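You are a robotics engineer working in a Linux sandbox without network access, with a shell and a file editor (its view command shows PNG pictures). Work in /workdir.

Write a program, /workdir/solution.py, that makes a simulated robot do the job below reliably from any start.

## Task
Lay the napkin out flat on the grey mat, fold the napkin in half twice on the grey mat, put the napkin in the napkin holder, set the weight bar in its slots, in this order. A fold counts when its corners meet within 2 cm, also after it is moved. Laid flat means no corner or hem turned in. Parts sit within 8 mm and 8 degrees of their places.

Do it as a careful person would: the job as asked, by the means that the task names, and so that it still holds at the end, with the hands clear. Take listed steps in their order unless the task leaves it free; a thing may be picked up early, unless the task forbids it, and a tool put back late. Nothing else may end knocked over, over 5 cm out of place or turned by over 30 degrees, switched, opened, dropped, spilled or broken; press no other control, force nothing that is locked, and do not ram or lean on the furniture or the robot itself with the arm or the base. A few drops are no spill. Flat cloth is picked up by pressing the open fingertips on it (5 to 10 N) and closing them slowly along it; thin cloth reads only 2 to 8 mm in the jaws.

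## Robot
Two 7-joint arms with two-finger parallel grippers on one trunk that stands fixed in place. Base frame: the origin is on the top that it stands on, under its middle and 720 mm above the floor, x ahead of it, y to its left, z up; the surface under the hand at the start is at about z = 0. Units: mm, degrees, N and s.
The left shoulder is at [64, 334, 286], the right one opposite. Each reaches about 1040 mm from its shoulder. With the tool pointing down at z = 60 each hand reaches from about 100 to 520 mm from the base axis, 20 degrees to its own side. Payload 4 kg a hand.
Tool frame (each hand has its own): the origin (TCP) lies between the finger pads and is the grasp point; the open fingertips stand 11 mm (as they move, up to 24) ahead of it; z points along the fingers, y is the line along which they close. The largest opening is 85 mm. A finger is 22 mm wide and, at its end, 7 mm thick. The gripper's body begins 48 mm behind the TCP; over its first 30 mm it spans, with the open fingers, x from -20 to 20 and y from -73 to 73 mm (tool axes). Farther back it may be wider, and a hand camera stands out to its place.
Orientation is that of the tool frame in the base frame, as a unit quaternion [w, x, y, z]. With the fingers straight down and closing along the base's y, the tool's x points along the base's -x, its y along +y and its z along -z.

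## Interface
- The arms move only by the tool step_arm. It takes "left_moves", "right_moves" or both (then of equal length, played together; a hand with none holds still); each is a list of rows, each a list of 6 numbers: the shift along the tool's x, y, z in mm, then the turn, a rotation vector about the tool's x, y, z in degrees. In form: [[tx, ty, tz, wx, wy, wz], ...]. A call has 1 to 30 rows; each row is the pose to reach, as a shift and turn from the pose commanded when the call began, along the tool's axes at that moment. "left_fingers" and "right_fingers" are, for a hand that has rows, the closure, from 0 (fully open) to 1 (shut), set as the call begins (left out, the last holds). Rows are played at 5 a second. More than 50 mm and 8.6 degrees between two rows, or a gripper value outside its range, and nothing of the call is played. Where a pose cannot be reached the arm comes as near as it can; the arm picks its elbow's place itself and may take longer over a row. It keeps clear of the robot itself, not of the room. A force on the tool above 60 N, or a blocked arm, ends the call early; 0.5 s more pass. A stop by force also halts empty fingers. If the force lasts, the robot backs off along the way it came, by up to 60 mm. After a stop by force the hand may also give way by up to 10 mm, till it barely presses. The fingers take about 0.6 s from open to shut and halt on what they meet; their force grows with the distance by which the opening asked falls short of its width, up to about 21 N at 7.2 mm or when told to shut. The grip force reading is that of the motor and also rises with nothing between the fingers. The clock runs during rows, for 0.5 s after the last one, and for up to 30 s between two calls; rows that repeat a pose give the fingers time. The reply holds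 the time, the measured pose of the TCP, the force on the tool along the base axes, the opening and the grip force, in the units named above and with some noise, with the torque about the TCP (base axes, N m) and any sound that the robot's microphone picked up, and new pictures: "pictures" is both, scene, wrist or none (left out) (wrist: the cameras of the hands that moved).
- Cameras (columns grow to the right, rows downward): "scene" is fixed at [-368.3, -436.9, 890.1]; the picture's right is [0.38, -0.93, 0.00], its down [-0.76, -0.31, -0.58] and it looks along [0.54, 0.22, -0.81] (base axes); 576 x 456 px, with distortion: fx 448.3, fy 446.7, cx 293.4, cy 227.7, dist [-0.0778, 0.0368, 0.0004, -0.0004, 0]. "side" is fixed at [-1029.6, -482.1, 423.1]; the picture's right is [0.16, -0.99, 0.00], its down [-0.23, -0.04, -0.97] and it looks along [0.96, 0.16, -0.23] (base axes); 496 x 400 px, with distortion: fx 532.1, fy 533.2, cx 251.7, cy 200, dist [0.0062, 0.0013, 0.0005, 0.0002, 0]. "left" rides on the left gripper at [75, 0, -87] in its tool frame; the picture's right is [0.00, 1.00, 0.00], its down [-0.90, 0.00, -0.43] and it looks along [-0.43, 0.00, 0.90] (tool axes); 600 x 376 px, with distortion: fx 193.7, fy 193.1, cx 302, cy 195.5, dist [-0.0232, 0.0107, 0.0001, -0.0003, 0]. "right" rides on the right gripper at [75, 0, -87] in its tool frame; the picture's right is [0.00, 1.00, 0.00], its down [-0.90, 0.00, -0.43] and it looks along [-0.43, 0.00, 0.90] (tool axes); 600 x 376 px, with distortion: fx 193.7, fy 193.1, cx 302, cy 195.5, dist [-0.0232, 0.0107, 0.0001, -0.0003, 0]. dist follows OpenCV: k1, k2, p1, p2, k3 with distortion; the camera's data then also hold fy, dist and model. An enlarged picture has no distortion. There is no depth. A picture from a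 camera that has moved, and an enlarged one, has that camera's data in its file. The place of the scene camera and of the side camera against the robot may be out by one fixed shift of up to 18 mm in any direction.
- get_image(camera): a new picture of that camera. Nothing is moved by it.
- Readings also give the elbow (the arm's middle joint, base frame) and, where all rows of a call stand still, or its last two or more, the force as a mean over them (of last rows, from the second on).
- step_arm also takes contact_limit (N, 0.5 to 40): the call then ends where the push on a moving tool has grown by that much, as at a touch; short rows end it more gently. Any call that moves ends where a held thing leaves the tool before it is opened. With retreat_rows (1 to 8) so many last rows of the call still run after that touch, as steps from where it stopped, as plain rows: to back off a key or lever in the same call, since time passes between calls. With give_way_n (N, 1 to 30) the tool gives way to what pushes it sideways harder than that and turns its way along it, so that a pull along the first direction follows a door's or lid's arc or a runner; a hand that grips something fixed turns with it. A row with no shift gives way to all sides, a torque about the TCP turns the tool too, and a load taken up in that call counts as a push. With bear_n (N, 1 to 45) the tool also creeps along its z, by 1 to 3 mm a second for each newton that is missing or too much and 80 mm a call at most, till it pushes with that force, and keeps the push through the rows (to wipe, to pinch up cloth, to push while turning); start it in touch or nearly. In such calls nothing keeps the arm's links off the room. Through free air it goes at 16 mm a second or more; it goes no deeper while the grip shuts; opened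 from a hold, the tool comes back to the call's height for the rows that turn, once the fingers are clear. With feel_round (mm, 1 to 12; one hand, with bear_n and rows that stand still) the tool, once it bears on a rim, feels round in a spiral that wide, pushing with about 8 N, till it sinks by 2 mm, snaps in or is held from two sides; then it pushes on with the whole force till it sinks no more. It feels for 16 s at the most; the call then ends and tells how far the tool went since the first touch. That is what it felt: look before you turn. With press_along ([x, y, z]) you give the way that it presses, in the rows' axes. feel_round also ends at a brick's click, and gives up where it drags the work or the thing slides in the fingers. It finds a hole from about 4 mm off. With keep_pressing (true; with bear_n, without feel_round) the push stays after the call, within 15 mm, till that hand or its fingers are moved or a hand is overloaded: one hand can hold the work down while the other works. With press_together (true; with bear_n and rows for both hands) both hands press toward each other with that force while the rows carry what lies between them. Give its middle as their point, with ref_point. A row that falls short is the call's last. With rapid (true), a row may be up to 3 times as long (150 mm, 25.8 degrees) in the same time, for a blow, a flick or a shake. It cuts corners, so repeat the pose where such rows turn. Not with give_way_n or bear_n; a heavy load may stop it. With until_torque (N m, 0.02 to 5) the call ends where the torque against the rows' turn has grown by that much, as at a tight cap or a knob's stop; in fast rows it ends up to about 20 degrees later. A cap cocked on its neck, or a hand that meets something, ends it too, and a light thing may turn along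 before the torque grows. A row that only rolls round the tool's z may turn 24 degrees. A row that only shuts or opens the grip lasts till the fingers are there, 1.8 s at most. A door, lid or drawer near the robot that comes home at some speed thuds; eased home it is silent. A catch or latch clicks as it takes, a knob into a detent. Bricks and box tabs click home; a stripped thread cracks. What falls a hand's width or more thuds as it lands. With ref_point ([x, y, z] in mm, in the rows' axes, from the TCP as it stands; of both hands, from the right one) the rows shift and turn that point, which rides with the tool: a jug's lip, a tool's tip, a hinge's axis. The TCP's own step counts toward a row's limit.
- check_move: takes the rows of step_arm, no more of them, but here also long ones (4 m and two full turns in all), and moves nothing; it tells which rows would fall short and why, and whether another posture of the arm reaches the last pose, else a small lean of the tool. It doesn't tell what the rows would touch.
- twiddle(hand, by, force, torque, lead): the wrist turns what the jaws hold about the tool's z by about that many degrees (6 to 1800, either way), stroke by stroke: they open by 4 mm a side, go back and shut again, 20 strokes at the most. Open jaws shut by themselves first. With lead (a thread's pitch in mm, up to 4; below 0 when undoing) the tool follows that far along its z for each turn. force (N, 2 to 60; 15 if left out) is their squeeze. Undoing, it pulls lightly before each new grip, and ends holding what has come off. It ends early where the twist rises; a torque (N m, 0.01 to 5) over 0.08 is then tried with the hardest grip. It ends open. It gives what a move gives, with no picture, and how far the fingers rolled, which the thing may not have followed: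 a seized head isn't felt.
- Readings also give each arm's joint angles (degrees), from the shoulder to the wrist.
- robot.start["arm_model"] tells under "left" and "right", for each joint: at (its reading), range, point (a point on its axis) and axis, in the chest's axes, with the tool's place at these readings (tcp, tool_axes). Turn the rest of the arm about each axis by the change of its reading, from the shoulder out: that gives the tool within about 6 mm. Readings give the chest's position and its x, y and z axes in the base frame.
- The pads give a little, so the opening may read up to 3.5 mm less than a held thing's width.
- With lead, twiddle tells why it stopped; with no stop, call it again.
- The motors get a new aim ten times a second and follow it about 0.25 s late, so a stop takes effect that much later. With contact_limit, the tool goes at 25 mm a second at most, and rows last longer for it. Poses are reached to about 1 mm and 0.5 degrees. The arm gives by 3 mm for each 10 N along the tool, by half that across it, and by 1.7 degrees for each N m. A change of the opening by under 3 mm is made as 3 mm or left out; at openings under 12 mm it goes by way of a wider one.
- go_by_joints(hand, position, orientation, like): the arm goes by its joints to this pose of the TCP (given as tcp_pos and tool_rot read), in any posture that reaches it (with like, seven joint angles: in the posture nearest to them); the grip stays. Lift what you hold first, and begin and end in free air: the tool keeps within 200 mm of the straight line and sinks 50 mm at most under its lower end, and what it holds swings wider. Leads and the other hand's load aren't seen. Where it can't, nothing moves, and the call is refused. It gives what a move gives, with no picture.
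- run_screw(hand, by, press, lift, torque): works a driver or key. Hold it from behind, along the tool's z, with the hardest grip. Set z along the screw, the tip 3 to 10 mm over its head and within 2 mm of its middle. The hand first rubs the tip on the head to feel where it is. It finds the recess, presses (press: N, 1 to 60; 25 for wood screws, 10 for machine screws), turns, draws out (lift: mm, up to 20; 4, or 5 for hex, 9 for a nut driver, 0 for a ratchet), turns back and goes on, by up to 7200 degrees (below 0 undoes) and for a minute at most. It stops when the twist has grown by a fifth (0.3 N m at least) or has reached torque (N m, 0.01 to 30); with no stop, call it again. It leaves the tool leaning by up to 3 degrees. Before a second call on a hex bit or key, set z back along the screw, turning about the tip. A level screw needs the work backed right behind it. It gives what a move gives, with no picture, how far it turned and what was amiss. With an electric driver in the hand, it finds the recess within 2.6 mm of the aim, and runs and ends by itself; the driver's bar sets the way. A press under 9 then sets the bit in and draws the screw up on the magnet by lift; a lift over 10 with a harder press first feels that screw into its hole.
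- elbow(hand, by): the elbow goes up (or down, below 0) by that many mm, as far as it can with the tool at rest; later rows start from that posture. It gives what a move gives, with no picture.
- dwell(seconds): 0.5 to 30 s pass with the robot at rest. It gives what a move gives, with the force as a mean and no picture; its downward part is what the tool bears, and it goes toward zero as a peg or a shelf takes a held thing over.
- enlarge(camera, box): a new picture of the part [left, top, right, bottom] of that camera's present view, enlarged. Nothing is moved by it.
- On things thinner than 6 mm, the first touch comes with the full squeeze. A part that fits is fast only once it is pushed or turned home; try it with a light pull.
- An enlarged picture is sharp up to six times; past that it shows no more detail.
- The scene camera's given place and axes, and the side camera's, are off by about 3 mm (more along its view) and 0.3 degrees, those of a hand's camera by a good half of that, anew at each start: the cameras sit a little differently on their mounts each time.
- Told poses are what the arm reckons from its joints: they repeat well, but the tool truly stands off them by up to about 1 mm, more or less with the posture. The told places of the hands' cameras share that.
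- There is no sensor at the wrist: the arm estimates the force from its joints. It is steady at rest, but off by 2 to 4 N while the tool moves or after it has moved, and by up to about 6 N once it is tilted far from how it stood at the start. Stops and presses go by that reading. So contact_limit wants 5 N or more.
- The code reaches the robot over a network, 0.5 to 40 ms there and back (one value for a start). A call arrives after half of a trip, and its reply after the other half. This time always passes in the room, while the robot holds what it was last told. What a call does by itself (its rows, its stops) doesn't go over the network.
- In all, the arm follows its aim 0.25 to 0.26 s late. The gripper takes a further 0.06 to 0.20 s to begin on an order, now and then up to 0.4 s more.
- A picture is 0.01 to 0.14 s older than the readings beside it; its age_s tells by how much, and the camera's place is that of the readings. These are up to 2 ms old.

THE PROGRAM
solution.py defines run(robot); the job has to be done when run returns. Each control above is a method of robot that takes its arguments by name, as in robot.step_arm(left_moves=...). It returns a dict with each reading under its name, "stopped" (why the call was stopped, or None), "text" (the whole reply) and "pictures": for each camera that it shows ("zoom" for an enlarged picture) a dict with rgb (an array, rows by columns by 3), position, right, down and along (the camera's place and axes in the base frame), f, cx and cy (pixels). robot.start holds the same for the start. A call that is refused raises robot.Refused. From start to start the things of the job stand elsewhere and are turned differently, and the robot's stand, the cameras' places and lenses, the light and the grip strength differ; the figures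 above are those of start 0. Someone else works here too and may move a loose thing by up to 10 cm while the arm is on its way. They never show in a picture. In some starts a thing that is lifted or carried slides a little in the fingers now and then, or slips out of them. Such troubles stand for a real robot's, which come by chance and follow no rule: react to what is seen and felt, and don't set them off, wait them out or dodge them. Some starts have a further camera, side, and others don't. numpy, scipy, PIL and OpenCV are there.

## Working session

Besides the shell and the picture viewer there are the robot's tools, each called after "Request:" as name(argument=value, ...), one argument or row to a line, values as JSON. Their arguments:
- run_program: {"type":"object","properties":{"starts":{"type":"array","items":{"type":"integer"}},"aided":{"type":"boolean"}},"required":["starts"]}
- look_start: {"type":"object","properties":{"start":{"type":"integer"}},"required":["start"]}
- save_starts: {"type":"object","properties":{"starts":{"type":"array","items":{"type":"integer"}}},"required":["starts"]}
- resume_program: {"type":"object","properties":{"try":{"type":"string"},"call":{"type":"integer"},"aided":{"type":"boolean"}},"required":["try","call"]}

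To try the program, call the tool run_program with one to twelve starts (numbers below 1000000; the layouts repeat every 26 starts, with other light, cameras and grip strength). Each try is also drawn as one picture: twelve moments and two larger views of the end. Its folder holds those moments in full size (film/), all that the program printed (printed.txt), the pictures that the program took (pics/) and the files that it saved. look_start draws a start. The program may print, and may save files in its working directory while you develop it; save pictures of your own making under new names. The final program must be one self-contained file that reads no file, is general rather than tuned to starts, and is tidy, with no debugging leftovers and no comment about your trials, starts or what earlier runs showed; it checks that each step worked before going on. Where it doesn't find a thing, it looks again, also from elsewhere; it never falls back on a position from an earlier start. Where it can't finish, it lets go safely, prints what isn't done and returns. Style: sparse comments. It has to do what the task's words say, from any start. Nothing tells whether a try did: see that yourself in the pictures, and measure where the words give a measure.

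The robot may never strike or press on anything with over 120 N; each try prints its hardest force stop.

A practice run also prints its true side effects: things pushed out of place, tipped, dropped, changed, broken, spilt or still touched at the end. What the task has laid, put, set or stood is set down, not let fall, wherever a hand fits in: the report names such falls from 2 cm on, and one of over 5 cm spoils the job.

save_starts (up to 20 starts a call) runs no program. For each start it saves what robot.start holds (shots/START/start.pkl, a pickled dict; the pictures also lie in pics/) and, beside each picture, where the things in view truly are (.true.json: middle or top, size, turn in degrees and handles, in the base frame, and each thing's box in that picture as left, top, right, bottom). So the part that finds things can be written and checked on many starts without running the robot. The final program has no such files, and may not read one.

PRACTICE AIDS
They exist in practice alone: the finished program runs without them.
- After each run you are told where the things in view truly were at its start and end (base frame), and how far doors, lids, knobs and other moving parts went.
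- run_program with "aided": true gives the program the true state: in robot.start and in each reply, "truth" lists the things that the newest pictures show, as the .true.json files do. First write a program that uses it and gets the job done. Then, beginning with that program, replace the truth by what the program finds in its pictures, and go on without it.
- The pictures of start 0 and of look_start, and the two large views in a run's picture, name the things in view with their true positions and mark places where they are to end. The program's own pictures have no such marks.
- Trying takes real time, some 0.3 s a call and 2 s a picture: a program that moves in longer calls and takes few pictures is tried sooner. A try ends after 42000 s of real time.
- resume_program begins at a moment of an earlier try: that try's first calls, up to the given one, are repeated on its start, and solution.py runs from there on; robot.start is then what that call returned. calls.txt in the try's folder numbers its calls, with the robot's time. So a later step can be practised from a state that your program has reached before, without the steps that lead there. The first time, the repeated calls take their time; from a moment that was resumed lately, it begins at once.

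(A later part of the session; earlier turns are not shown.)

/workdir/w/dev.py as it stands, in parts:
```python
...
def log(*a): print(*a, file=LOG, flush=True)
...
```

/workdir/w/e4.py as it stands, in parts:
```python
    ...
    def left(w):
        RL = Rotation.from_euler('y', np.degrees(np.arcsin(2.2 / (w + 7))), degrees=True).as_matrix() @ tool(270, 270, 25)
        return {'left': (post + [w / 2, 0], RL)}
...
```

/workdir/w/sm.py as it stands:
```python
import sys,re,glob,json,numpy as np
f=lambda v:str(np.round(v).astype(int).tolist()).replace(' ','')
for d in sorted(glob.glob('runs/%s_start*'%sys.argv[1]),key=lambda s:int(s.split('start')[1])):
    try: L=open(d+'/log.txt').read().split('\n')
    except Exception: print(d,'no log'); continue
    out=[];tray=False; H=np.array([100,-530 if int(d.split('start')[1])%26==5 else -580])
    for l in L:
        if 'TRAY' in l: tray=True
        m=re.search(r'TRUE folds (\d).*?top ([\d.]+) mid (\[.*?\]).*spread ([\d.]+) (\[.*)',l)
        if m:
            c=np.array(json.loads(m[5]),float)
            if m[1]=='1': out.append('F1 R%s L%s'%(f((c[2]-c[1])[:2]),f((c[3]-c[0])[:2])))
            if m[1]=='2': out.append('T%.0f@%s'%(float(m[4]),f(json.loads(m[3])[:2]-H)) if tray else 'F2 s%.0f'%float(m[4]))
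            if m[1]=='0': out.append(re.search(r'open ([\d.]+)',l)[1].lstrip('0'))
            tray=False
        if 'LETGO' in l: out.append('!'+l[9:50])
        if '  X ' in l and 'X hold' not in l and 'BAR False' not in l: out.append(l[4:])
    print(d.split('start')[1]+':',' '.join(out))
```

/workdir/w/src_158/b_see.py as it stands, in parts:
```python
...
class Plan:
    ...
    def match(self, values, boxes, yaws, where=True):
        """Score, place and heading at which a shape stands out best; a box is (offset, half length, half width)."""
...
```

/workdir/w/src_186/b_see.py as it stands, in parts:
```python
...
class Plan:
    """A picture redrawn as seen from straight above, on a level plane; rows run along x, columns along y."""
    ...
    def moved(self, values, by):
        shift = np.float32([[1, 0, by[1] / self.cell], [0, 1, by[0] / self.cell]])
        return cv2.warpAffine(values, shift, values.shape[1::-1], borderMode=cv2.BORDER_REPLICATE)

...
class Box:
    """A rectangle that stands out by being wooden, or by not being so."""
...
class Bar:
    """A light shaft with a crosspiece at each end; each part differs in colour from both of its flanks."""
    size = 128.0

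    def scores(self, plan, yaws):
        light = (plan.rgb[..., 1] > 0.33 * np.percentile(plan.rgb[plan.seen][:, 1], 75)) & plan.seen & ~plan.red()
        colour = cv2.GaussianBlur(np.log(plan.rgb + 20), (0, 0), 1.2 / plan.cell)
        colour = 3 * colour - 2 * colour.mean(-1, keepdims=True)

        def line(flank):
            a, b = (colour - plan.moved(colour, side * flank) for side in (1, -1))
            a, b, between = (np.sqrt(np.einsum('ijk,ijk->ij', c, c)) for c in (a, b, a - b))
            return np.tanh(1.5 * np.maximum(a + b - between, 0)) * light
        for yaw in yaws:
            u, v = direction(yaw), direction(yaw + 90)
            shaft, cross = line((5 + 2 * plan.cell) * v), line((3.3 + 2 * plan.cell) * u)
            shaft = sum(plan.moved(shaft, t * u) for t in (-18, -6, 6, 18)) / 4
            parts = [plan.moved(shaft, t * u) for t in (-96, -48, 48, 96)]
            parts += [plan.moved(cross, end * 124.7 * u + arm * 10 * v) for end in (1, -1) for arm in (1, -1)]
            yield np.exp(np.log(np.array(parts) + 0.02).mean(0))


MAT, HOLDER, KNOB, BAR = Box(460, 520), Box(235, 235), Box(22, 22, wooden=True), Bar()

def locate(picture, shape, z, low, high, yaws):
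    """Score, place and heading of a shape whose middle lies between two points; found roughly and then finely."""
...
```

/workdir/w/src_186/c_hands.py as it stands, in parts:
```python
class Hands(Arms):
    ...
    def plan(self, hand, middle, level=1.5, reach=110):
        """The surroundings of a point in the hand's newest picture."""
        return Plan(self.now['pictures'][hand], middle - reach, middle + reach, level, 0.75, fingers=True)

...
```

```bash
cd /workdir; python3 w/sm.py 191 | cut -c1-260; for s in 148 151; do echo; grep -n "TRAY" runs/191_start$s/log.txt | tail -1; n=$(grep -n "TRAY" runs/191_start$s/log.txt | tail -1 | cut -d: -f1); tail -n +$n runs/191_start$s/log.txt | sed -e 's/l\[[^r]*r\[/r[/' | cut -c1-110 | head -50; done; ls runs/191_start148/pics | tail -60 | head -20
```

```text
144: .52 !the weight bar is not where it was expect .52 .52 draw .71 near 1.0 .97 .97 F1 R[4,5] L[7,2] F2 s11 drift 1.7/-1.0 T31@[-9,1] T14@[-5,0] BAR True [100.0,-581.0,35.0] -90.0 0
145: .54 .54 draw .82 near 1.0 .97 .98 F1 R[15,12] L[-1,9] !the right hand holds only one layer F1 R[13,6] L[-1,7] F2 s6 drift -0.3/-1.9 T20@[-10,1] T10@[-6,1] BAR True [99.0,-581.0,35.0] -90.0 0
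146: .54 !the weight bar is not in the fingers .54 .54 draw .8 near 1.0 .97 .99 F1 R[4,3] L[5,2] F2 s13 drift 4.9/3.1 T32@[-5,-8] T12@[-1,-8] BAR True [99.0,-583.0,35.0] 90.0 0
147: .54 !the weight bar is not in the fingers .54 .54 draw .79 near 1.0 .97 .98 F1 R[8,4] L[5,7] F2 s16 drift 4.0/1.4 T33@[-9,-6] T16@[-6,-6] T15@[-5,-6] BAR True [99.0,-581.0,35.0] -90.0 0
148: .55 !the weight bar is not in the fingers .55 .55 draw .77 near 1.0 .97 .98 F1 R[10,7] L[2,6] F2 s15 drift 3.7/2.3 T30@[-3,2] T17@[1,2] !the fingers are empty !the fingers are empty !the weight bar was not found !the weight bar was not found !the weight b
149: .53 !the fingers are empty .53 !the weight bar is not in the fingers .53 !it found no way there; nothing moved .53 draw .76 near 1.0 .98 .98 F1 R[8,6] L[5,5] F2 s12 drift 5.3/3.4 T25@[2,1] T14@[5,1] BAR True [100.0,-580.0,35.0] 90.0 0
150: .58 .58 draw .88 near 1.0 .97 .97 F1 R[8,8] L[4,4] F2 s9 drift 4.1/2.5 T23@[-4,5] T10@[-1,5] !the fingers are empty BAR True [101.0,-579.0,35.0] -90.0 0
151: .51 !the fingers are empty .51 .51 draw .7 near 1.0 .96 .97 weak l F1 R[9,9] L[5,3] F2 s10 drift 4.2/2.4 T34@[-9,-6] T14@[-3,-6] T12@[-3,-6] !the fingers are empty !the fingers are empty !the fingers are empty !the weight bar was not found !the weight bar
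152: .52 .52 draw .77 near 1.0 .98 .98 F1 R[11,13] L[-2,9] !the right hand holds only one layer F1 R[4,9] L[-2,7] F2 s8 drift 5.8/4.3 T24@[-5,2] T14@[-2,2] T14@[-2,2] BAR True [100.0,-580.0,35.0] -90.0 0
153: .54 !the fingers are empty .54 !the fingers are empty .54 .54 draw .81 near 1.0 .97 .98 F1 R[5,4] L[3,5] F2 s14 drift 5.0/5.2 T24@[-1,5] T14@[3,4] BAR True [101.0,-582.0,35.0] -90.0 0
154: .52 .52 draw .75 near 1.0 .98 .98 F1 R[6,4] L[8,-1] F2 s8 drift 4.3/0.6 T25@[-7,-1] T16@[-4,-1] T15@[-4,-2] T15@[-4,-2] BAR True [100.0,-580.0,35.0] -90.0 0
155: .53 .53 draw .8 near 1.0 .97 .98 F1 R[11,8] L[-6,-4] F2 s21 drift 8.0/2.9 T23@[0,-2] T14@[4,-6] BAR True [101.0,-583.0,35.0] -90.0 0

199:   TRAY middle [  94.  -576.3] turn 0.7 len [198.0, 188.0, 190.0, 193.0] sides [206.0, 195.0, 194.0, 197.0] area 0.279 truth [101.0, -578.0, 8.0]
   TRAY middle [  94.  -576.3] turn 0.7 len [198.0, 188.0, 190.0, 193.0] sides [206.0, 195.0, 194.0, 197.0] ar
   TRUE folds 2 open 0.26 top 34.0 mid [101.0, -578.0, 8.0] d03 4 d12 9 spread 16.8 [[195,-671,5],[182,-663,12
  U f3 r est-guess [5, 4] err [-3, -4] stripe 34.4768816571933
clear_hands:1    t284.4 r868 r[232,-602,168] F[0,-3,-4] w85.1 | [[195,-671,5],[182,-663,12],[191,-665,12],[192
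swing right [-30.1, 15.4, -2.8, 94.6, 1.0, 70.0, -63.0] 289.7
look:12          t292.6 r874 r[191,-571,267] F[3,-1,-4] w0.0 | [[195,-671,5],[182,-663,12],[191,-665,12],[192,
   LOCATE HOLDER z20 score 0.60 [  95.9 -580.1] 0.00
look:3           t295.1 r876 r[118,-580,168] F[0,-2,-3] w0.0 | [[195,-671,5],[182,-663,12],[191,-665,12],[192,
   LOCATE HOLDER z20 score 0.49 [  95.7 -580.3] 0.00
look:12          t299.3 r880 r[430,-450,266] F[1,-2,-4] w0.0 | [[195,-671,5],[182,-663,12],[191,-665,12],[192,
   LOCATE BAR z10 score 0.95 [ 600.6 -575.4] 90.00
take_bar:12      t304.7 r887 r[584,-574,81] F[-1,-2,-2] w49.8 | [[195,-671,5],[182,-663,12],[191,-665,12],[192
   LOCATE BAR z10 score 0.95 [ 601.2 -572.8] 269.75
take_bar:1       t306.6 r888 r[606,-574,47] F[1,0,-3] w49.8 | [[195,-671,5],[182,-663,12],[191,-665,12],[192,-
take_bar:4       t308.4 r889 r[604,-573,15] F[-2,-2,-2] w49.8 | [[195,-671,5],[182,-663,12],[191,-665,12],[192
take_bar:1       t309.3 r890 r[605,-573,16] F[-2,-4,-2] w24.7 | [[195,-671,5],[182,-663,12],[191,-665,12],[192
carry_bar:30     t316.6 r897 r[342,-606,33] F[0,-2,-4] w24.7 | [[195,-671,5],[182,-663,12],[191,-665,12],[192,
carry_bar:2      t317.5 r898 r[292,-605,34] F[2,-4,-4] w24.7 | [[195,-671,5],[182,-663,12],[191,-665,12],[192,
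lower_bar:5      t319.1 r899 r[292,-605,17] F[1,-2,-1] w24.7 | [[195,-671,5],[182,-663,12],[191,-665,12],[192,
release_bar:1    t320.2 r900 r[292,-605,17] F[1,-3,-2] w49.8 | [[195,-671,5],[182,-663,12],[191,-665,12],[192,
release_bar:3    t321.3 r901 r[292,-605,126] F[1,-4,-1] w49.8 | [[195,-671,5],[182,-663,12],[191,-665,12],[192
sb_:1            t322.0 r901 r[292,-605,125] F[0,-4,-2] w49.8 | [[195,-671,5],[182,-663,12],[191,-665,12],[192
  X BAR False [297.0,-605.0,17.0] -90.0 0
  X hold [4.3,0.3]
clear_hands:1    t323.2 r902 r[292,-606,130] F[1,-3,-2] w85.1 | [[195,-671,5],[182,-663,12],[191,-665,12],[192
swing right [-28.5, 15.6, -1.0, 94.4, 0.6, 70.0, -62.8] 326.8
look:12          t329.7 r906 r[190,-570,267] F[1,-2,-3] w0.0 | [[195,-671,5],[182,-663,12],[191,-665,12],[192,
   LOCATE HOLDER z20 score 0.60 [  95.9 -580.1] 0.00
look:3           t331.5 r909 r[117,-580,167] F[1,-4,-2] w0.0 | [[195,-671,5],[182,-663,12],[191,-665,12],[192,
   LOCATE HOLDER z20 score 0.49 [  95.7 -580.3] 0.00
look:12          t335.6 r912 r[429,-449,268] F[-1,-4,-1] w0.0 | [[195,-671,5],[182,-663,12],[191,-665,12],[192
   LOCATE BAR z10 score 0.93 [ 293. -611.] 90.00
take_bar:12      t340.0 r916 r[309,-611,79] F[1,-2,-2] w50.5 | [[195,-671,5],[182,-663,12],[191,-665,12],[192,
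   LOCATE BAR z10 score 0.93 [ 294.8 -605.2] 90.25
take_bar:1       t341.2 r917 r[292,-605,46] F[0,-4,-3] w50.5 | [[195,-671,5],[182,-663,12],[191,-665,12],[192,
take_bar:4       t343.7 r919 r[291,-605,16] F[-1,-1,-2] w50.5 | [[195,-671,5],[182,-663,12],[191,-665,12],[192
take_bar:1       t344.8 r920 r[291,-605,16] F[-2,-1,-3] w24.7 | [[195,-671,5],[182,-663,12],[191,-665,12],[192
   LOCATE BAR z10 score 0.72 [ 295.8 -600.2] 90.50
carry_bar:10     t346.5 r921 r[207,-583,64] F[2,-3,-4] w0.0 | [[195,-671,5],[182,-663,12],[191,-665,12],[192,-
carry_bar:1      t347.2 r922 r[206,-583,64] F[2,-3,-3] w0.0 | [[195,-671,5],[182,-663,12],[191,-665,12],[192,-
   LETGO the fingers are empty
clear_hands:2    t348.3 r923 r[207,-583,130] F[0,-2,-4] w85.1 | [[195,-671,5],[182,-663,12],[191,-665,12],[192
swing right [-31.6, 15.8, -4.8, 94.3, 1.4, 70.2, -63.5] 352.9
clear_hands:1    t353.6 r926 r[420,-520,250] F[-1,-2,-2] w85.1 | [[195,-671,5],[182,-663,12],[191,-665,12],[19
swing right [-31.6, 15.7, -4.8, 94.3, 1.5, 70.2, -63.5] 354.4
look:12          t357.3 r928 r[190,-571,267] F[1,-1,-2] w0.0 | [[195,-671,5],[182,-663,12],[191,-665,12],[192,
   LOCATE HOLDER z20 score 0.60 [  95.9 -580.1] 0.00
look:3           t359.3 r931 r[116,-580,168] F[0,-3,-3] w0.0 | [[195,-671,5],[182,-663,12],[191,-665,12],[192,
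   LOCATE HOLDER z20 score 0.49 [  95.7 -579.5] 0.00
look:12          t362.9 r933 r[432,-450,268] F[0,-4,-2] w0.0 | [[195,-671,5],[182,-663,12],[191,-665,12],[192,

227:   TRAY middle [  92.1 -584.2] turn -0.0 len [207.0, 186.0, 188.0, 194.0] sides [215.0, 182.0, 190.0, 200.0] area 0.280 truth [97.0, -586.0, 8.0]
   TRAY middle [  92.1 -584.2] turn -0.0 len [207.0, 186.0, 188.0, 194.0] sides [215.0, 182.0, 190.0, 200.0] a
   TRUE folds 2 open 0.27 top 34.0 mid [97.0, -586.0, 8.0] d03 7 d12 5 spread 11.7 [[185,-674,5],[181,-673,10]
  U f3 r est-guess [6, 4] err [-4, -1] stripe 33.45412270735047
clear_hands:1    t324.8 r955 r[231,-599,168] F[-1,-1,-1] w85.2 | [[185,-674,5],[181,-673,10],[186,-675,10],[18
swing right [-30.7, 15.5, -3.6, 94.6, 1.2, 70.0, -63.3] 330.1
look:12          t333.1 r960 r[190,-570,266] F[1,-1,-1] w0.0 | [[185,-674,5],[181,-673,10],[186,-675,10],[189,
   LOCATE HOLDER z20 score 0.55 [  97.1 -580.1] 0.00
look:3           t334.9 r962 r[119,-580,168] F[1,0,0] w0.0 | [[185,-674,5],[181,-673,10],[186,-675,10],[189,-6
   LOCATE HOLDER z20 score 0.46 [  96.1 -579.5] 0.00
look:12          t338.4 r965 r[430,-448,268] F[-1,0,-1] w0.0 | [[185,-674,5],[181,-673,10],[186,-675,10],[189,
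   LOCATE BAR z10 score 0.88 [ 602.6 -573.4] 90.50
take_bar:12      t342.9 r970 r[587,-574,80] F[0,2,1] w50.5 | [[185,-674,5],[181,-673,10],[186,-675,10],[189,-6
   LOCATE BAR z10 score 0.87 [ 600.4 -566.4] 270.50
take_bar:1       t344.1 r971 r[605,-565,47] F[0,2,0] w50.5 | [[185,-674,5],[181,-673,10],[186,-675,10],[189,-6
take_bar:4       t345.9 r972 r[604,-566,15] F[1,1,1] w50.5 | [[185,-674,5],[181,-673,10],[186,-675,10],[189,-6
take_bar:1       t347.0 r973 r[604,-566,16] F[0,1,0] w24.8 | [[185,-674,5],[181,-673,10],[186,-675,10],[189,-6
carry_bar:30     t353.5 r979 r[343,-604,33] F[1,0,-2] w0.0 | [[185,-674,5],[181,-673,10],[186,-675,10],[189,-6
carry_bar:1      t354.2 r979 r[343,-604,33] F[1,0,-2] w0.0 | [[185,-674,5],[181,-673,10],[186,-675,10],[189,-6
   LETGO the fingers are empty
clear_hands:3    t355.6 r981 r[342,-604,130] F[1,-1,-2] w84.9 | [[185,-674,5],[181,-673,10],[186,-675,10],[189
swing right [-28.7, 15.5, -0.8, 94.6, 0.1, 70.0, -62.0] 359.3
clear_hands:1    t360.0 r983 r[420,-520,250] F[0,0,0] w84.9 | [[185,-674,5],[181,-673,10],[186,-675,10],[189,-
swing right [-28.7, 15.5, -0.8, 94.5, 0.1, 70.0, -62.1] 360.8
look:12          t363.7 r986 r[191,-570,268] F[0,0,-1] w0.0 | [[185,-674,5],[181,-673,10],[186,-675,10],[189,-
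   LOCATE HOLDER z20 score 0.54 [  96.7 -580.1] 0.00
look:3           t365.5 r988 r[118,-581,167] F[0,0,-2] w0.0 | [[185,-674,5],[181,-673,10],[186,-675,10],[189,-
   LOCATE HOLDER z20 score 0.45 [  96.5 -579.5] 0.00
look:12          t368.9 r991 r[430,-447,268] F[-1,1,0] w0.0 | [[185,-674,5],[181,-673,10],[186,-675,10],[189,-
   LOCATE BAR z10 score 0.90 [ 409.  -606.6] 90.50
take_bar:12      t374.0 r995 r[425,-607,81] F[0,0,-1] w50.5 | [[185,-674,5],[181,-673,10],[186,-675,10],[189,-
   LOCATE BAR z10 score 0.82 [ 407.2 -599.6] 90.25
take_bar:1       t375.9 r996 r[403,-600,46] F[0,0,-2] w50.5 | [[185,-674,5],[181,-673,10],[186,-675,10],[189,-
take_bar:4       t377.6 r997 r[403,-599,15] F[0,0,-2] w50.5 | [[185,-674,5],[181,-673,10],[186,-675,10],[189,-
take_bar:1       t378.7 r998 r[403,-599,15] F[0,0,-1] w24.8 | [[185,-674,5],[181,-673,10],[186,-675,10],[189,-
carry_bar:5      t380.0 r999 r[334,-602,34] F[0,0,-2] w0.0 | [[185,-674,5],[181,-673,10],[186,-675,10],[189,-6
carry_bar:1      t380.7 r999 r[334,-602,34] F[0,0,-2] w0.0 | [[185,-674,5],[181,-673,10],[186,-675,10],[189,-6
   LETGO the fingers are empty
clear_hands:3    t382.1 r1001 r[334,-602,130] F[0,0,-2] w85.2 | [[185,-674,5],[181,-673,10],[186,-675,10],[189
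swing right [-33.9, 16.0, -7.7, 94.1, 2.3, 70.3, -64.2] 386.9
clear_hands:1    t387.6 r1003 r[420,-520,250] F[0,0,-1] w85.2 | [[185,-674,5],[181,-673,10],[186,-675,10],[189
swing right [-33.9, 16.0, -7.7, 94.1, 2.2, 70.3, -64.2] 388.5
look:12          t391.4 r1006 r[191,-569,267] F[1,0,-2] w0.0 | [[185,-674,5],[181,-673,10],[186,-675,10],[189,
   LOCATE HOLDER z20 score 0.56 [  97.1 -578.9] 0.00
look:3           t393.1 r1007 r[118,-579,168] F[0,0,-2] w0.0 | [[185,-674,5],[181,-673,10],[186,-675,10],[189,
   LOCATE HOLDER z20 score 0.45 [  96.1 -579.9] 0.00
look:12          t396.5 r1010 r[431,-448,266] F[-1,0,-2] w0.0 | [[185,-674,5],[181,-673,10],[186,-675,10],[189
   LOCATE BAR z10 score 0.95 [ 405.  -602.2] 90.00
take_bar:12      t400.9 r1014 r[420,-604,81] F[-1,-1,-1] w50.5 | [[185,-674,5],[181,-673,10],[186,-675,10],[18
   LOCATE BAR z10 score 0.83 [ 404.  -596.4] 89.50
take_bar:1       t401.9 r1015 r[401,-596,47] F[1,-2,-2] w50.5 | [[185,-674,5],[181,-673,10],[186,-675,10],[189
372_right.json
372_right.png
373_right.json
373_right.png
374_scene.json
374_scene.png
379_right.json
379_right.png
380_right.json
380_right.png
381_right.json
381_right.png
382_right.json
382_right.png
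383_right.json
383_right.png
384_right.json
384_right.png
385_right.json
385_right.png
```

View /workdir/runs/191_start148/film.png

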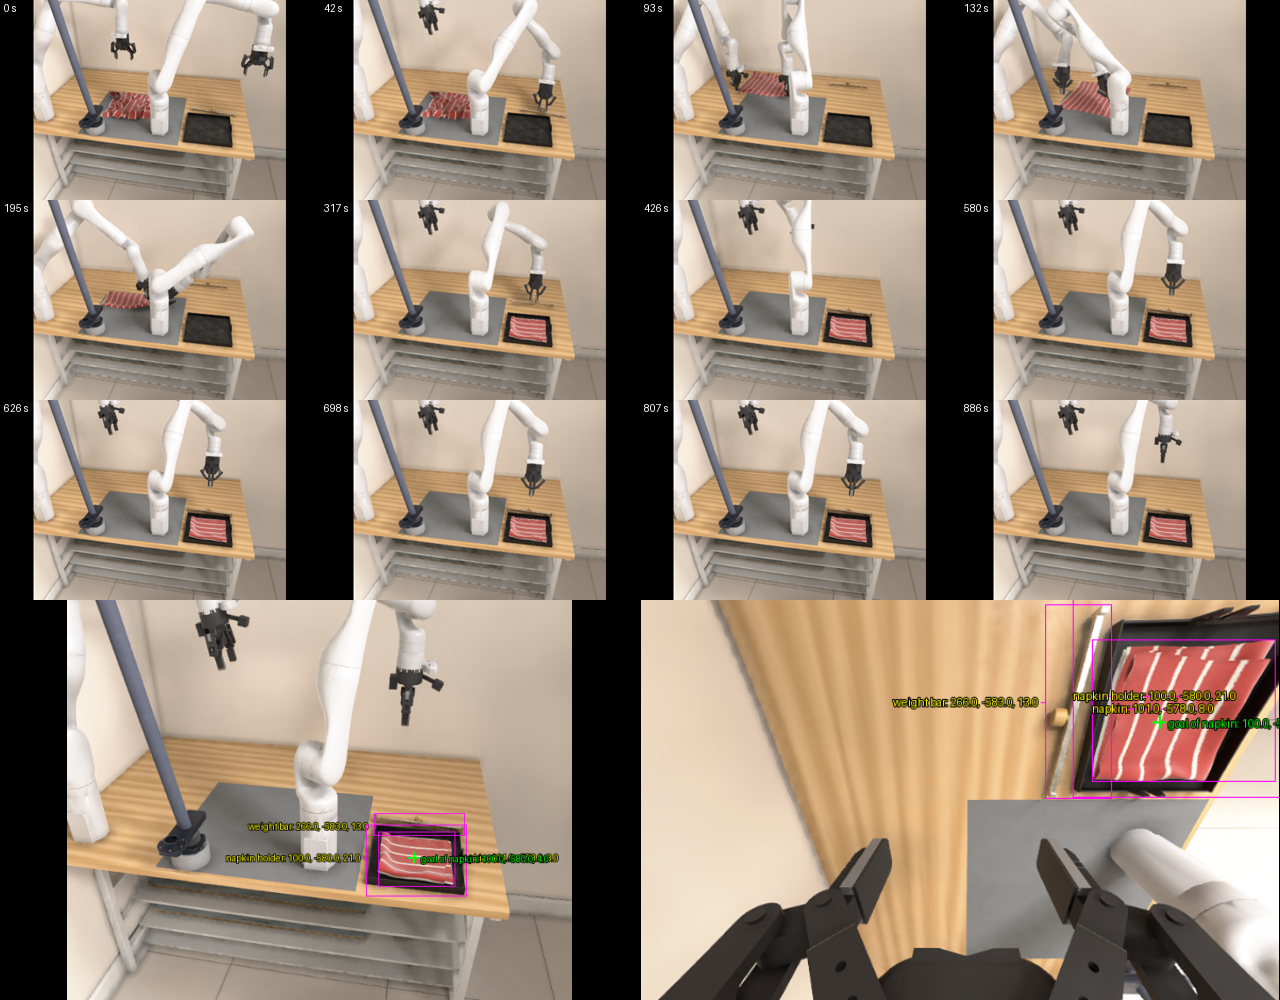

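```bash
cd /workdir && for s in 148 151; do n=$(grep -n "LETGO the fingers are empty" runs/191_start$s/log.txt | tail -1 | cut -d: -f1); tail -n +$((n-6)) runs/191_start$s/log.txt | sed -e 's/l\[[^r]*r\[/r[/' -e 's/|.*//' | cut -c1-110 | head -32; ls runs/191_start$s/pics/*right.png | tail -5; done; grep -n "" runs/191_start148/calls.txt | sed -n 1,3p | cut -c1-200; cat callat.sh
```

```text
take_bar:1       t397.3 r961 r[292,-604,46] F[3,-4,-2] w49.8 
take_bar:4       t399.0 r962 r[290,-605,15] F[0,-1,-3] w49.8 
take_bar:1       t400.1 r963 r[292,-605,16] F[0,-2,-2] w24.7 
   LOCATE BAR z10 score 0.76 [ 296.2 -600.6] 89.50
carry_bar:10     t402.4 r965 r[160,-583,73] F[-1,-2,-3] w0.0 
carry_bar:1      t403.1 r966 r[160,-583,73] F[-1,-2,-3] w0.0 
   LETGO the fingers are empty
clear_hands:2    t404.0 r967 r[160,-583,130] F[1,-2,-4] w85.1 
swing right [-30.5, 15.4, -3.3, 94.6, 1.2, 69.8, -63.4] 408.7
clear_hands:1    t409.4 r970 r[420,-521,250] F[2,-3,-2] w85.1 
swing right [-30.5, 15.4, -3.3, 94.6, 1.1, 69.8, -63.4] 410.1
look:12          t413.2 r973 r[191,-571,268] F[0,-2,-3] w0.0 
   LOCATE HOLDER z20 score 0.59 [  95.9 -580.1] 0.00
look:3           t414.9 r975 r[117,-580,168] F[-1,-3,-3] w0.0 
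   LOCATE HOLDER z20 score 0.48 [  95.7 -580.3] 0.00
look:12          t418.4 r977 r[430,-448,268] F[-2,-4,-2] w0.0 
   LOCATE BAR z10 score 0.39 [ 247.8 -572.2] 86.75
look:12          t422.9 r981 r[161,-582,167] F[0,-3,-2] w0.0 
   LOCATE KNOB z52 score 0.08 [ 175.4 -648.6] -0.25
look:12          t425.9 r983 r[480,-307,287] F[0,-3,-1] w0.0 
   LOCATE BAR z10 score 0.39 [ 245.4 -571.4] 85.75
look:12          t431.0 r988 r[163,-581,167] F[0,-4,-2] w0.0 
   LOCATE KNOB z52 score 0.08 [ 176.2 -648.6] -0.25
look:12          t434.7 r990 r[329,-541,317] F[0,-1,-5] w0.0 
   LOCATE BAR z10 score 0.53 [ 191.8 -574.2] 89.50
look:12          t439.0 r994 r[258,-573,168] F[0,-3,-2] w0.0 
   LOCATE KNOB z52 score 0.11 [ 189.5 -647.3] -0.25
   LETGO the weight bar was not found
clear_hands:1    t440.6 r995 r[257,-573,168] F[0,-3,-2] w85.1 
swing right [-33.2, 15.6, -6.8, 94.6, 1.9, 69.8, -64.2] 445.5
clear_hands:1    t446.2 r998 r[420,-520,250] F[-2,-4,-3] w85.1 
swing right [-31.1, 15.5, -4.0, 94.7, 1.1, 69.8, -62.9] 447.0
runs/191_start148/pics/408_right.png
runs/191_start148/pics/409_right.png
runs/191_start148/pics/410_right.png
runs/191_start148/pics/411_right.png
runs/191_start148/pics/412_right.png
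take_bar:1       t431.8 r1036 r[293,-599,46] F[0,0,0] w49.6 
take_bar:4       t433.5 r1037 r[293,-599,16] F[0,-1,0] w49.6 
take_bar:1       t435.2 r1038 r[293,-599,16] F[0,-1,0] w24.8 
   LOCATE BAR z10 score 0.87 [ 298.2 -594.2] 89.50
carry_bar:10     t437.4 r1041 r[156,-583,74] F[0,0,-1] w0.0 
carry_bar:1      t438.1 r1042 r[156,-583,74] F[0,0,-2] w0.0 
   LETGO the fingers are empty
clear_hands:2    t439.1 r1043 r[156,-583,130] F[0,-1,-3] w85.2 
swing right [-30.4, 15.6, -3.0, 94.4, 0.7, 70.2, -62.7] 443.7
clear_hands:1    t444.4 r1045 r[420,-520,250] F[0,0,-1] w85.2 
swing right [-30.4, 15.6, -2.9, 94.4, 0.7, 70.1, -62.8] 445.2
look:12          t448.1 r1048 r[191,-570,267] F[1,-1,-1] w0.0 
   LOCATE HOLDER z20 score 0.53 [  97.1 -579.3] 0.00
look:3           t449.8 r1050 r[118,-579,168] F[0,-1,0] w0.0 
   LOCATE HOLDER z20 score 0.44 [  96.1 -579.5] 0.00
look:12          t453.3 r1052 r[430,-448,268] F[-2,1,-1] w0.0 
   LOCATE BAR z10 score 0.43 [ 174.6 -556.6] 84.25
look:12          t457.6 r1056 r[162,-580,166] F[1,-1,-1] w0.0 
   LOCATE KNOB z52 score 0.38 [ 156.6 -578.2] 2.00
   LOCATE BAR z30 score 0.27 [ 167.2 -578.8] 100.50
take_bar:2       t459.0 r1058 r[153,-579,86] F[-1,0,0] w50.5 
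take_bar:9       t462.3 r1060 r[153,-579,16] F[0,0,0] w50.5 
take_bar:1       t463.5 r1063 r[154,-579,16] F[-1,-3,-1] w26.0 
carry_bar:13     t466.6 r1066 r[292,-604,33] F[1,-1,-2] w24.5 
lower_bar:5      t468.1 r1068 r[292,-604,12] F[0,-1,1] w24.5 
release_bar:1    t469.1 r1068 r[292,-604,12] F[1,-1,0] w50.5 
release_bar:3    t470.4 r1069 r[293,-605,126] F[0,-2,-2] w50.5 
sb_:1            t471.1 r1070 r[293,-605,126] F[0,-2,-2] w50.5 
  X BAR False [311.0,-604.0,13.0] -94.0 95
  X hold [3.9,0.5]
clear_hands:1    t472.3 r1070 r[293,-605,130] F[0,-2,-2] w85.2 
swing right [-33.9, 15.8, -7.5, 94.4, 2.1, 70.0, -64.2] 477.1
runs/191_start151/pics/445_right.png
runs/191_start151/pics/446_right.png
runs/191_start151/pics/447_right.png
runs/191_start151/pics/448_right.png
runs/191_start151/pics/449_right.png
1:1 1.2 s step_arm
2:2 3.8 s go_by_joints
3:3 8.6 s go_by_joints
# usage: callat.sh RUN REGEX : call number of the last step before the first log line that matches
cd /workdir; t=$(awk -v r="$2" '$0 ~ r {print t; exit} / t[0-9]+\.[0-9] r/ {match($0,/ t[0-9]+\.[0-9]/); t=substr($0,RSTART+2,RLENGTH-2)}' runs/$1/log.txt); grep " $t s" runs/$1/calls.txt | head -1
```

```bash
cd /workdir && cat > w/bs.py <<'PY'
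import sys,json,glob,cv2,numpy as np
exec(open('src/a_core.py').read()+open('src/b_see.py').read())
def load(f):
    p=json.load(open(f[:-4]+'.json')); p['rgb']=cv2.imread(f)[...,::-1]
    for k in ('position',): p[k]=np.array(p[k],float)
    return p
PY
python3 - <<'PY'
exec(open('w/bs.py').read())
f='runs/191_start148/pics/412_right.png'; print(open(f[:-4]+'.json').read()[:600])
for s in (148,151):
    for f in sorted(glob.glob('runs/191_start%d/pics/*right.png'%s))[-9:]:
        j=json.load(open(f[:-4]+'.json')); print(f[-22:], {k:v for k,v in j.items() if 'pos' in k})
PY
cat w/tr2.py | head -20
```

```text
{"position": [140.8, -581.2, 299.4], "right": [-0.0055, 1.0, -0.0004], "down": [0.9999, 0.0055, 0.0106], "along": [0.0106, -0.0005, -0.9999], "f": 193.7, "cx": 302.0, "cy": 195.5, "fy": 193.1, "dist": [-0.0232, 0.0107, 0.0001, -0.0003, 0], "model": "radial", "age_s": 0.022}
148/pics/399_right.png {'position': [141.5, -580.5, 300.4]}
148/pics/405_right.png {'position': [170.1, -570.2, 401.2]}
148/pics/406_right.png {'position': [95.8, -580.8, 300.9]}
148/pics/407_right.png {'position': [432.1, -470.5, 399.0]}
148/pics/408_right.png {'position': [141.1, -579.5, 300.2]}
148/pics/409_right.png {'position': [480.7, -331.3, 421.0]}
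148/pics/410_right.png {'position': [140.1, -580.6, 299.9]}
148/pics/411_right.png {'position': [330.1, -559.1, 450.4]}
148/pics/412_right.png {'position': [140.8, -581.2, 299.4]}
151/pics/436_right.png {'position': [141.0, -579.6, 300.1]}
151/pics/442_right.png {'position': [169.9, -570.2, 401.0]}
151/pics/443_right.png {'position': [97.2, -577.4, 299.9]}
151/pics/444_right.png {'position': [431.3, -467.1, 399.9]}
151/pics/445_right.png {'position': [141.8, -578.8, 299.6]}
151/pics/446_right.png {'position': [479.6, -327.7, 420.9]}
151/pics/447_right.png {'position': [144.1, -579.3, 301.2]}
151/pics/448_right.png {'position': [329.4, -560.4, 449.9]}
151/pics/449_right.png {'position': [142.1, -577.4, 299.8]}
exec(open('/workdir/w/bar1.py').read().split("if __name__")[0])
import sys
rows=[]
for d in sys.argv[1:]:
    fs=[f for f in sorted(glob.glob('runs/'+d+'/pics/*_right.json')) if np.linalg.norm(np.array(json.load(open(f))['position'])[[0,2]]-[215,300])<12]
    tiles=[]
    for f in fs[:8]:
        p=load(f); cen=np.array(p['position'][:2])-[115,-20]
        P=Plan(p,cen-125,cen+125,8.0,1.0); m=P.pile()&(np.abs(P.xy-cen)<113).all(-1); c=Cloth(P,m)
        up=P.top_corner(c.square[2]-15*c.far+3*left_of(c.far),left_of(c.far),-c.far,33.5)
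        im=np.clip(P.rgb,0,255).astype(np.uint8); im[m&~(cv2.erode(m.astype(np.uint8),disc(1))>0)]=(0,255,0)
        if up is not None: cv2.circle(im,tuple(int(v) for v in (up-P.low)[::-1]),3,(255,255,0),1)
        print(d,(c.centre-cen).round(),None if up is None else (up-c.square[2]).round(),end=';')
        tiles.append(cv2.resize(im[::-1,::-1,::-1],(200,200)))
    print()
    rows.append(np.hstack((tiles+[tiles[0]*0]*8)[:8]))
cv2.imwrite('w/m0.png',np.vstack(rows))
```

```bash
cd /workdir && python3 - <<'PY'
exec(open('w/bs.py').read())
tiles=[]
for s,ns,c in ((148,(407,409,411,412),(258,-583)),(151,(444,446,448,449),(300,-604))):
    for n in ns:
        P=Plan(load('runs/191_start%d/pics/%d_right.png'%(s,n)),np.array(c)-[60,150],np.array(c)+[60,150],16,0.8)
        tiles.append(np.clip(P.rgb,0,255).astype(np.uint8)[::-1,::-1,::-1])
# the bar in the holder on its side
fs=[f for f in sorted(glob.glob('runs/191_start151/pics/*right.png')) if abs(json.load(open(f[:-4]+'.json'))['position'][0]-142)<4 and abs(json.load(open(f[:-4]+'.json'))['position'][2]-300)<4]
print(fs[:2])
P=Plan(load(fs[0]),np.array([150,-580])-[60,150],np.array([150,-580])+[60,150],28,0.8); tiles.append(np.clip(P.rgb,0,255).astype(np.uint8)[::-1,::-1,::-1])
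cv2.imwrite('w/m0.png',np.vstack([np.hstack(tiles[i:i+3]) for i in (0,3,6)]))
PY
python3 - <<'PY'
import glob,re
for run in (181,185,187,191):
    out=[]
    for d in sorted(glob.glob('/workdir/runs/%d_start*'%run),key=lambda s:int(s.split('start')[1])):
        try: L=open(d+'/log.txt').read().split('\n')
        except: continue
        ev=[];t0=None
        for l in L:
            m=re.match(r'(\w+):\d+ +t([\d.]+).* r\[.*? w([\d.]+)',l)
            if not m: continue
            n,t,w=m[1],float(m[2]),float(m[3])
            if n=='take_bar' and 17<w<28: t0=t
            elif t0 and n=='release_bar': ev.append('%.0f'%(t-t0)); t0=None
            elif t0 and w<17: ev.append('X%.1f'%(t-t0)); t0=None
        out.append(d.split('start')[1]+':'+','.join(ev))
    print(' '.join(out))
PY
```

```text
['runs/191_start151/pics/266_right.png', 'runs/191_start151/pics/281_right.png']
83:10,10,8 88:11,10,7 89:10,11,8 90:10,X6.0,X3.0,7 91:10,11,7 92:X2.3,9,10,7 93:11,X5.3,6,8 94:X6.6,X2.6,X1.8,8,7 95:X1.7,X3.5,8,X2.3,X5.5,X2.8 96:10,10,7 97:11 98:10,11,7
112:9,11,8 113:10,11,8 114:10,10,8 115:9,10,4,7 116:9,X3.4,8,7 117:10,10,7 118:X1.2,X1.6,10,11,7 119:X2.1,10,11,X1.4,7 120:10,11,7 121:10,11,7 122:9,10,7 123:X1.4,9,10,7
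136:10,10,7 137:X2.1,9,10,7 138:9,10,8 139:X3.0,8,X2.1,9,17,10 140:X1.4,9,X2.5,9,7 141:9,11,7 142:9,10,7 143:10,11,4,7
144:10,10,7 145:11,10,7 146:10,11,8 147:10,10,7 148:10,11,X1.7,4,X2.3 149:X3.9,8,10,7 150:10,X3.5,8,8 151:X1.3,10,X6.5,X1.3,5,X2.2,6 152:10,10,8 153:X2.6,X2.3,8,10,7 154:11,10,7 155:10,10,7
```

View /workdir/w/m0.png

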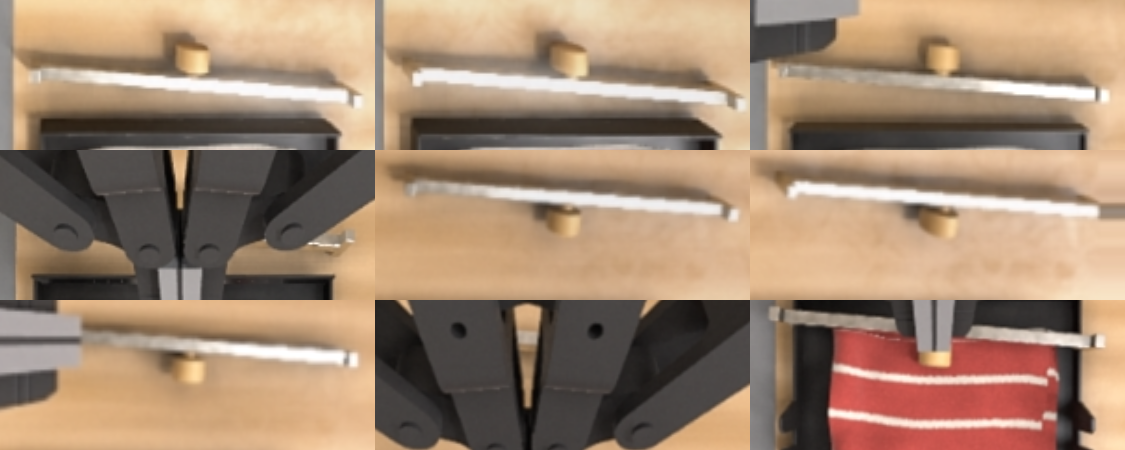

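```bash
cd /workdir && cp -r src w/src_191 && python3 - <<'PY'
p='src/b_see.py'; s=open(p).read()
s=s.replace('''    """A light shaft with a crosspiece at each end; each part differs in colour from both of its flanks."""
    size = 128.0
''','''    """A light shaft with a crosspiece at each end or, fallen over, with the knob on its left.
    Each part differs in colour from both of its flanks."""
    size = 128.0

    def __init__(self, fallen=False):
        self.fallen = fallen
''')
s=s.replace('''            shaft, cross = line((5 + 2 * plan.cell) * v), line((3.3 + 2 * plan.cell) * u)
            shaft = sum(plan.moved(shaft, t * u) for t in (-18, -6, 6, 18)) / 4
            parts = [plan.moved(shaft, t * u) for t in (-96, -48, 48, 96)]
            parts += [plan.moved(cross, end * 124.7 * u + arm * 10 * v) for end in (1, -1) for arm in (1, -1)]
''','''            shaft, cross = line((5 + 2 * plan.cell) * v), line(((12 if self.fallen else 3.3) + 2 * plan.cell) * u)
            shaft = sum(plan.moved(shaft, t * u) for t in (-18, -6, 6, 18)) / 4
            places = [-15 * v, -23 * v] if self.fallen else [end * 124.7 * u + arm * 10 * v for end in (1, -1) for arm in (1, -1)]
            parts = [plan.moved(shaft, t * u) for t in (-96, -48, 48, 96)] + [plan.moved(cross, p) for p in places]
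''')
s=s.replace("MAT, HOLDER, KNOB, BAR = Box(460, 520), Box(235, 235), Box(22, 22, wooden=True), Bar()","MAT, HOLDER, KNOB, BAR, FALLEN_BAR = Box(460, 520), Box(235, 235), Box(22, 22, wooden=True), Bar(), Bar(fallen=True)")
open(p,'w').write(s)
PY
cat > w/bs2.py <<'PY'
exec(open('w/bs.py').read())
from multiprocessing import Pool
cv2.setNumThreads(1)
def one(f):
    p=load(f)
    a=locate(p,BAR,10,(170,-770),(715,-250),range(0,180,3)); b=locate(p,FALLEN_BAR,19,(170,-770),(715,-250),range(0,360,3))
    return f,a,b
fs=[]
for d in sys.argv[2:]:
  for d in sorted(glob.glob('runs/'+d)):
    g=[f for f in sorted(glob.glob(d+'/pics/*right.png')) if min(np.linalg.norm(np.array(json.load(open(f[:-4]+'.json'))['position'])-q) for q in ((430,-470,400),(480,-330,420),(330,-560,450)))<12]
    fs+=g[:int(sys.argv[1])]
last=None
for f,a,b in Pool(8).map(one,fs):
    d=f.split('/')[1]
    if d!=last: print('\n'+d[4:],end=' '); last=d
    print('%.2f/%.2f'%(a[0],b[0])+('' if a[0]>b[0]+.1 else '@%s,%.0f'%(b[1].round().astype(int).tolist(),b[2])),end=' ')
PY
nproc; time python3 w/bs2.py 11 '191_*'
```

```text
2

start144 0.80/0.66 0.88/0.76 0.89/0.74 0.96/0.78 
start145 0.93/0.84@[295, -602],283 0.89/0.74 0.92/0.81 
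start146 0.80/0.79@[298, -524],96 0.87/0.82@[272, -568],276 0.84/0.70 0.89/0.78 
start147 0.92/0.86@[306, -517],91 0.83/0.80@[321, -550],274 0.95/0.76 0.99/0.80 
start148 0.94/0.78 0.90/0.81@[278, -659],84 0.95/0.84 0.93/0.87@[296, -590],270 0.94/0.94@[258, -594],90 0.92/0.80 0.39/0.89@[251, -587],265 0.39/0.89@[249, -592],265 0.53/0.86@[252, -588],265 0.39/0.86@[251, -587],266 0.40/0.89@[250, -592],265 
start149 0.83/0.80@[292, -460],82 0.67/0.88@[470, -575],338 0.85/0.83@[506, -522],159 0.88/0.77 0.86/0.81@[303, -582],270 
start150 0.79/0.79@[289, -477],91 0.80/0.73@[595, -552],269 0.83/0.86@[486, -603],18 0.85/0.74 
start151 0.91/0.79 0.92/0.82@[284, -539],91 0.88/0.75 0.90/0.75 0.95/0.78 0.96/0.79 0.43/0.93@[179, -584],85 0.36/0.87@[323, -595],86 0.43/0.88@[321, -597],85 0.30/0.83@[324, -594],87 0.35/0.84@[323, -594],86 
start152 0.80/0.87@[306, -479],91 0.91/0.73 0.93/0.78 
start153 0.72/0.78@[283, -548],96 0.81/0.89@[375, -556],318 0.78/0.83@[431, -571],336 0.83/0.72 0.86/0.73 
start154 0.94/0.74 0.91/0.76 0.95/0.80 
start155 0.86/0.74 0.79/0.72@[597, -571],270 0.79/0.78@[309, -581],270 
real	2m16.984s
user	4m25.414s
sys	0m4.347s
```

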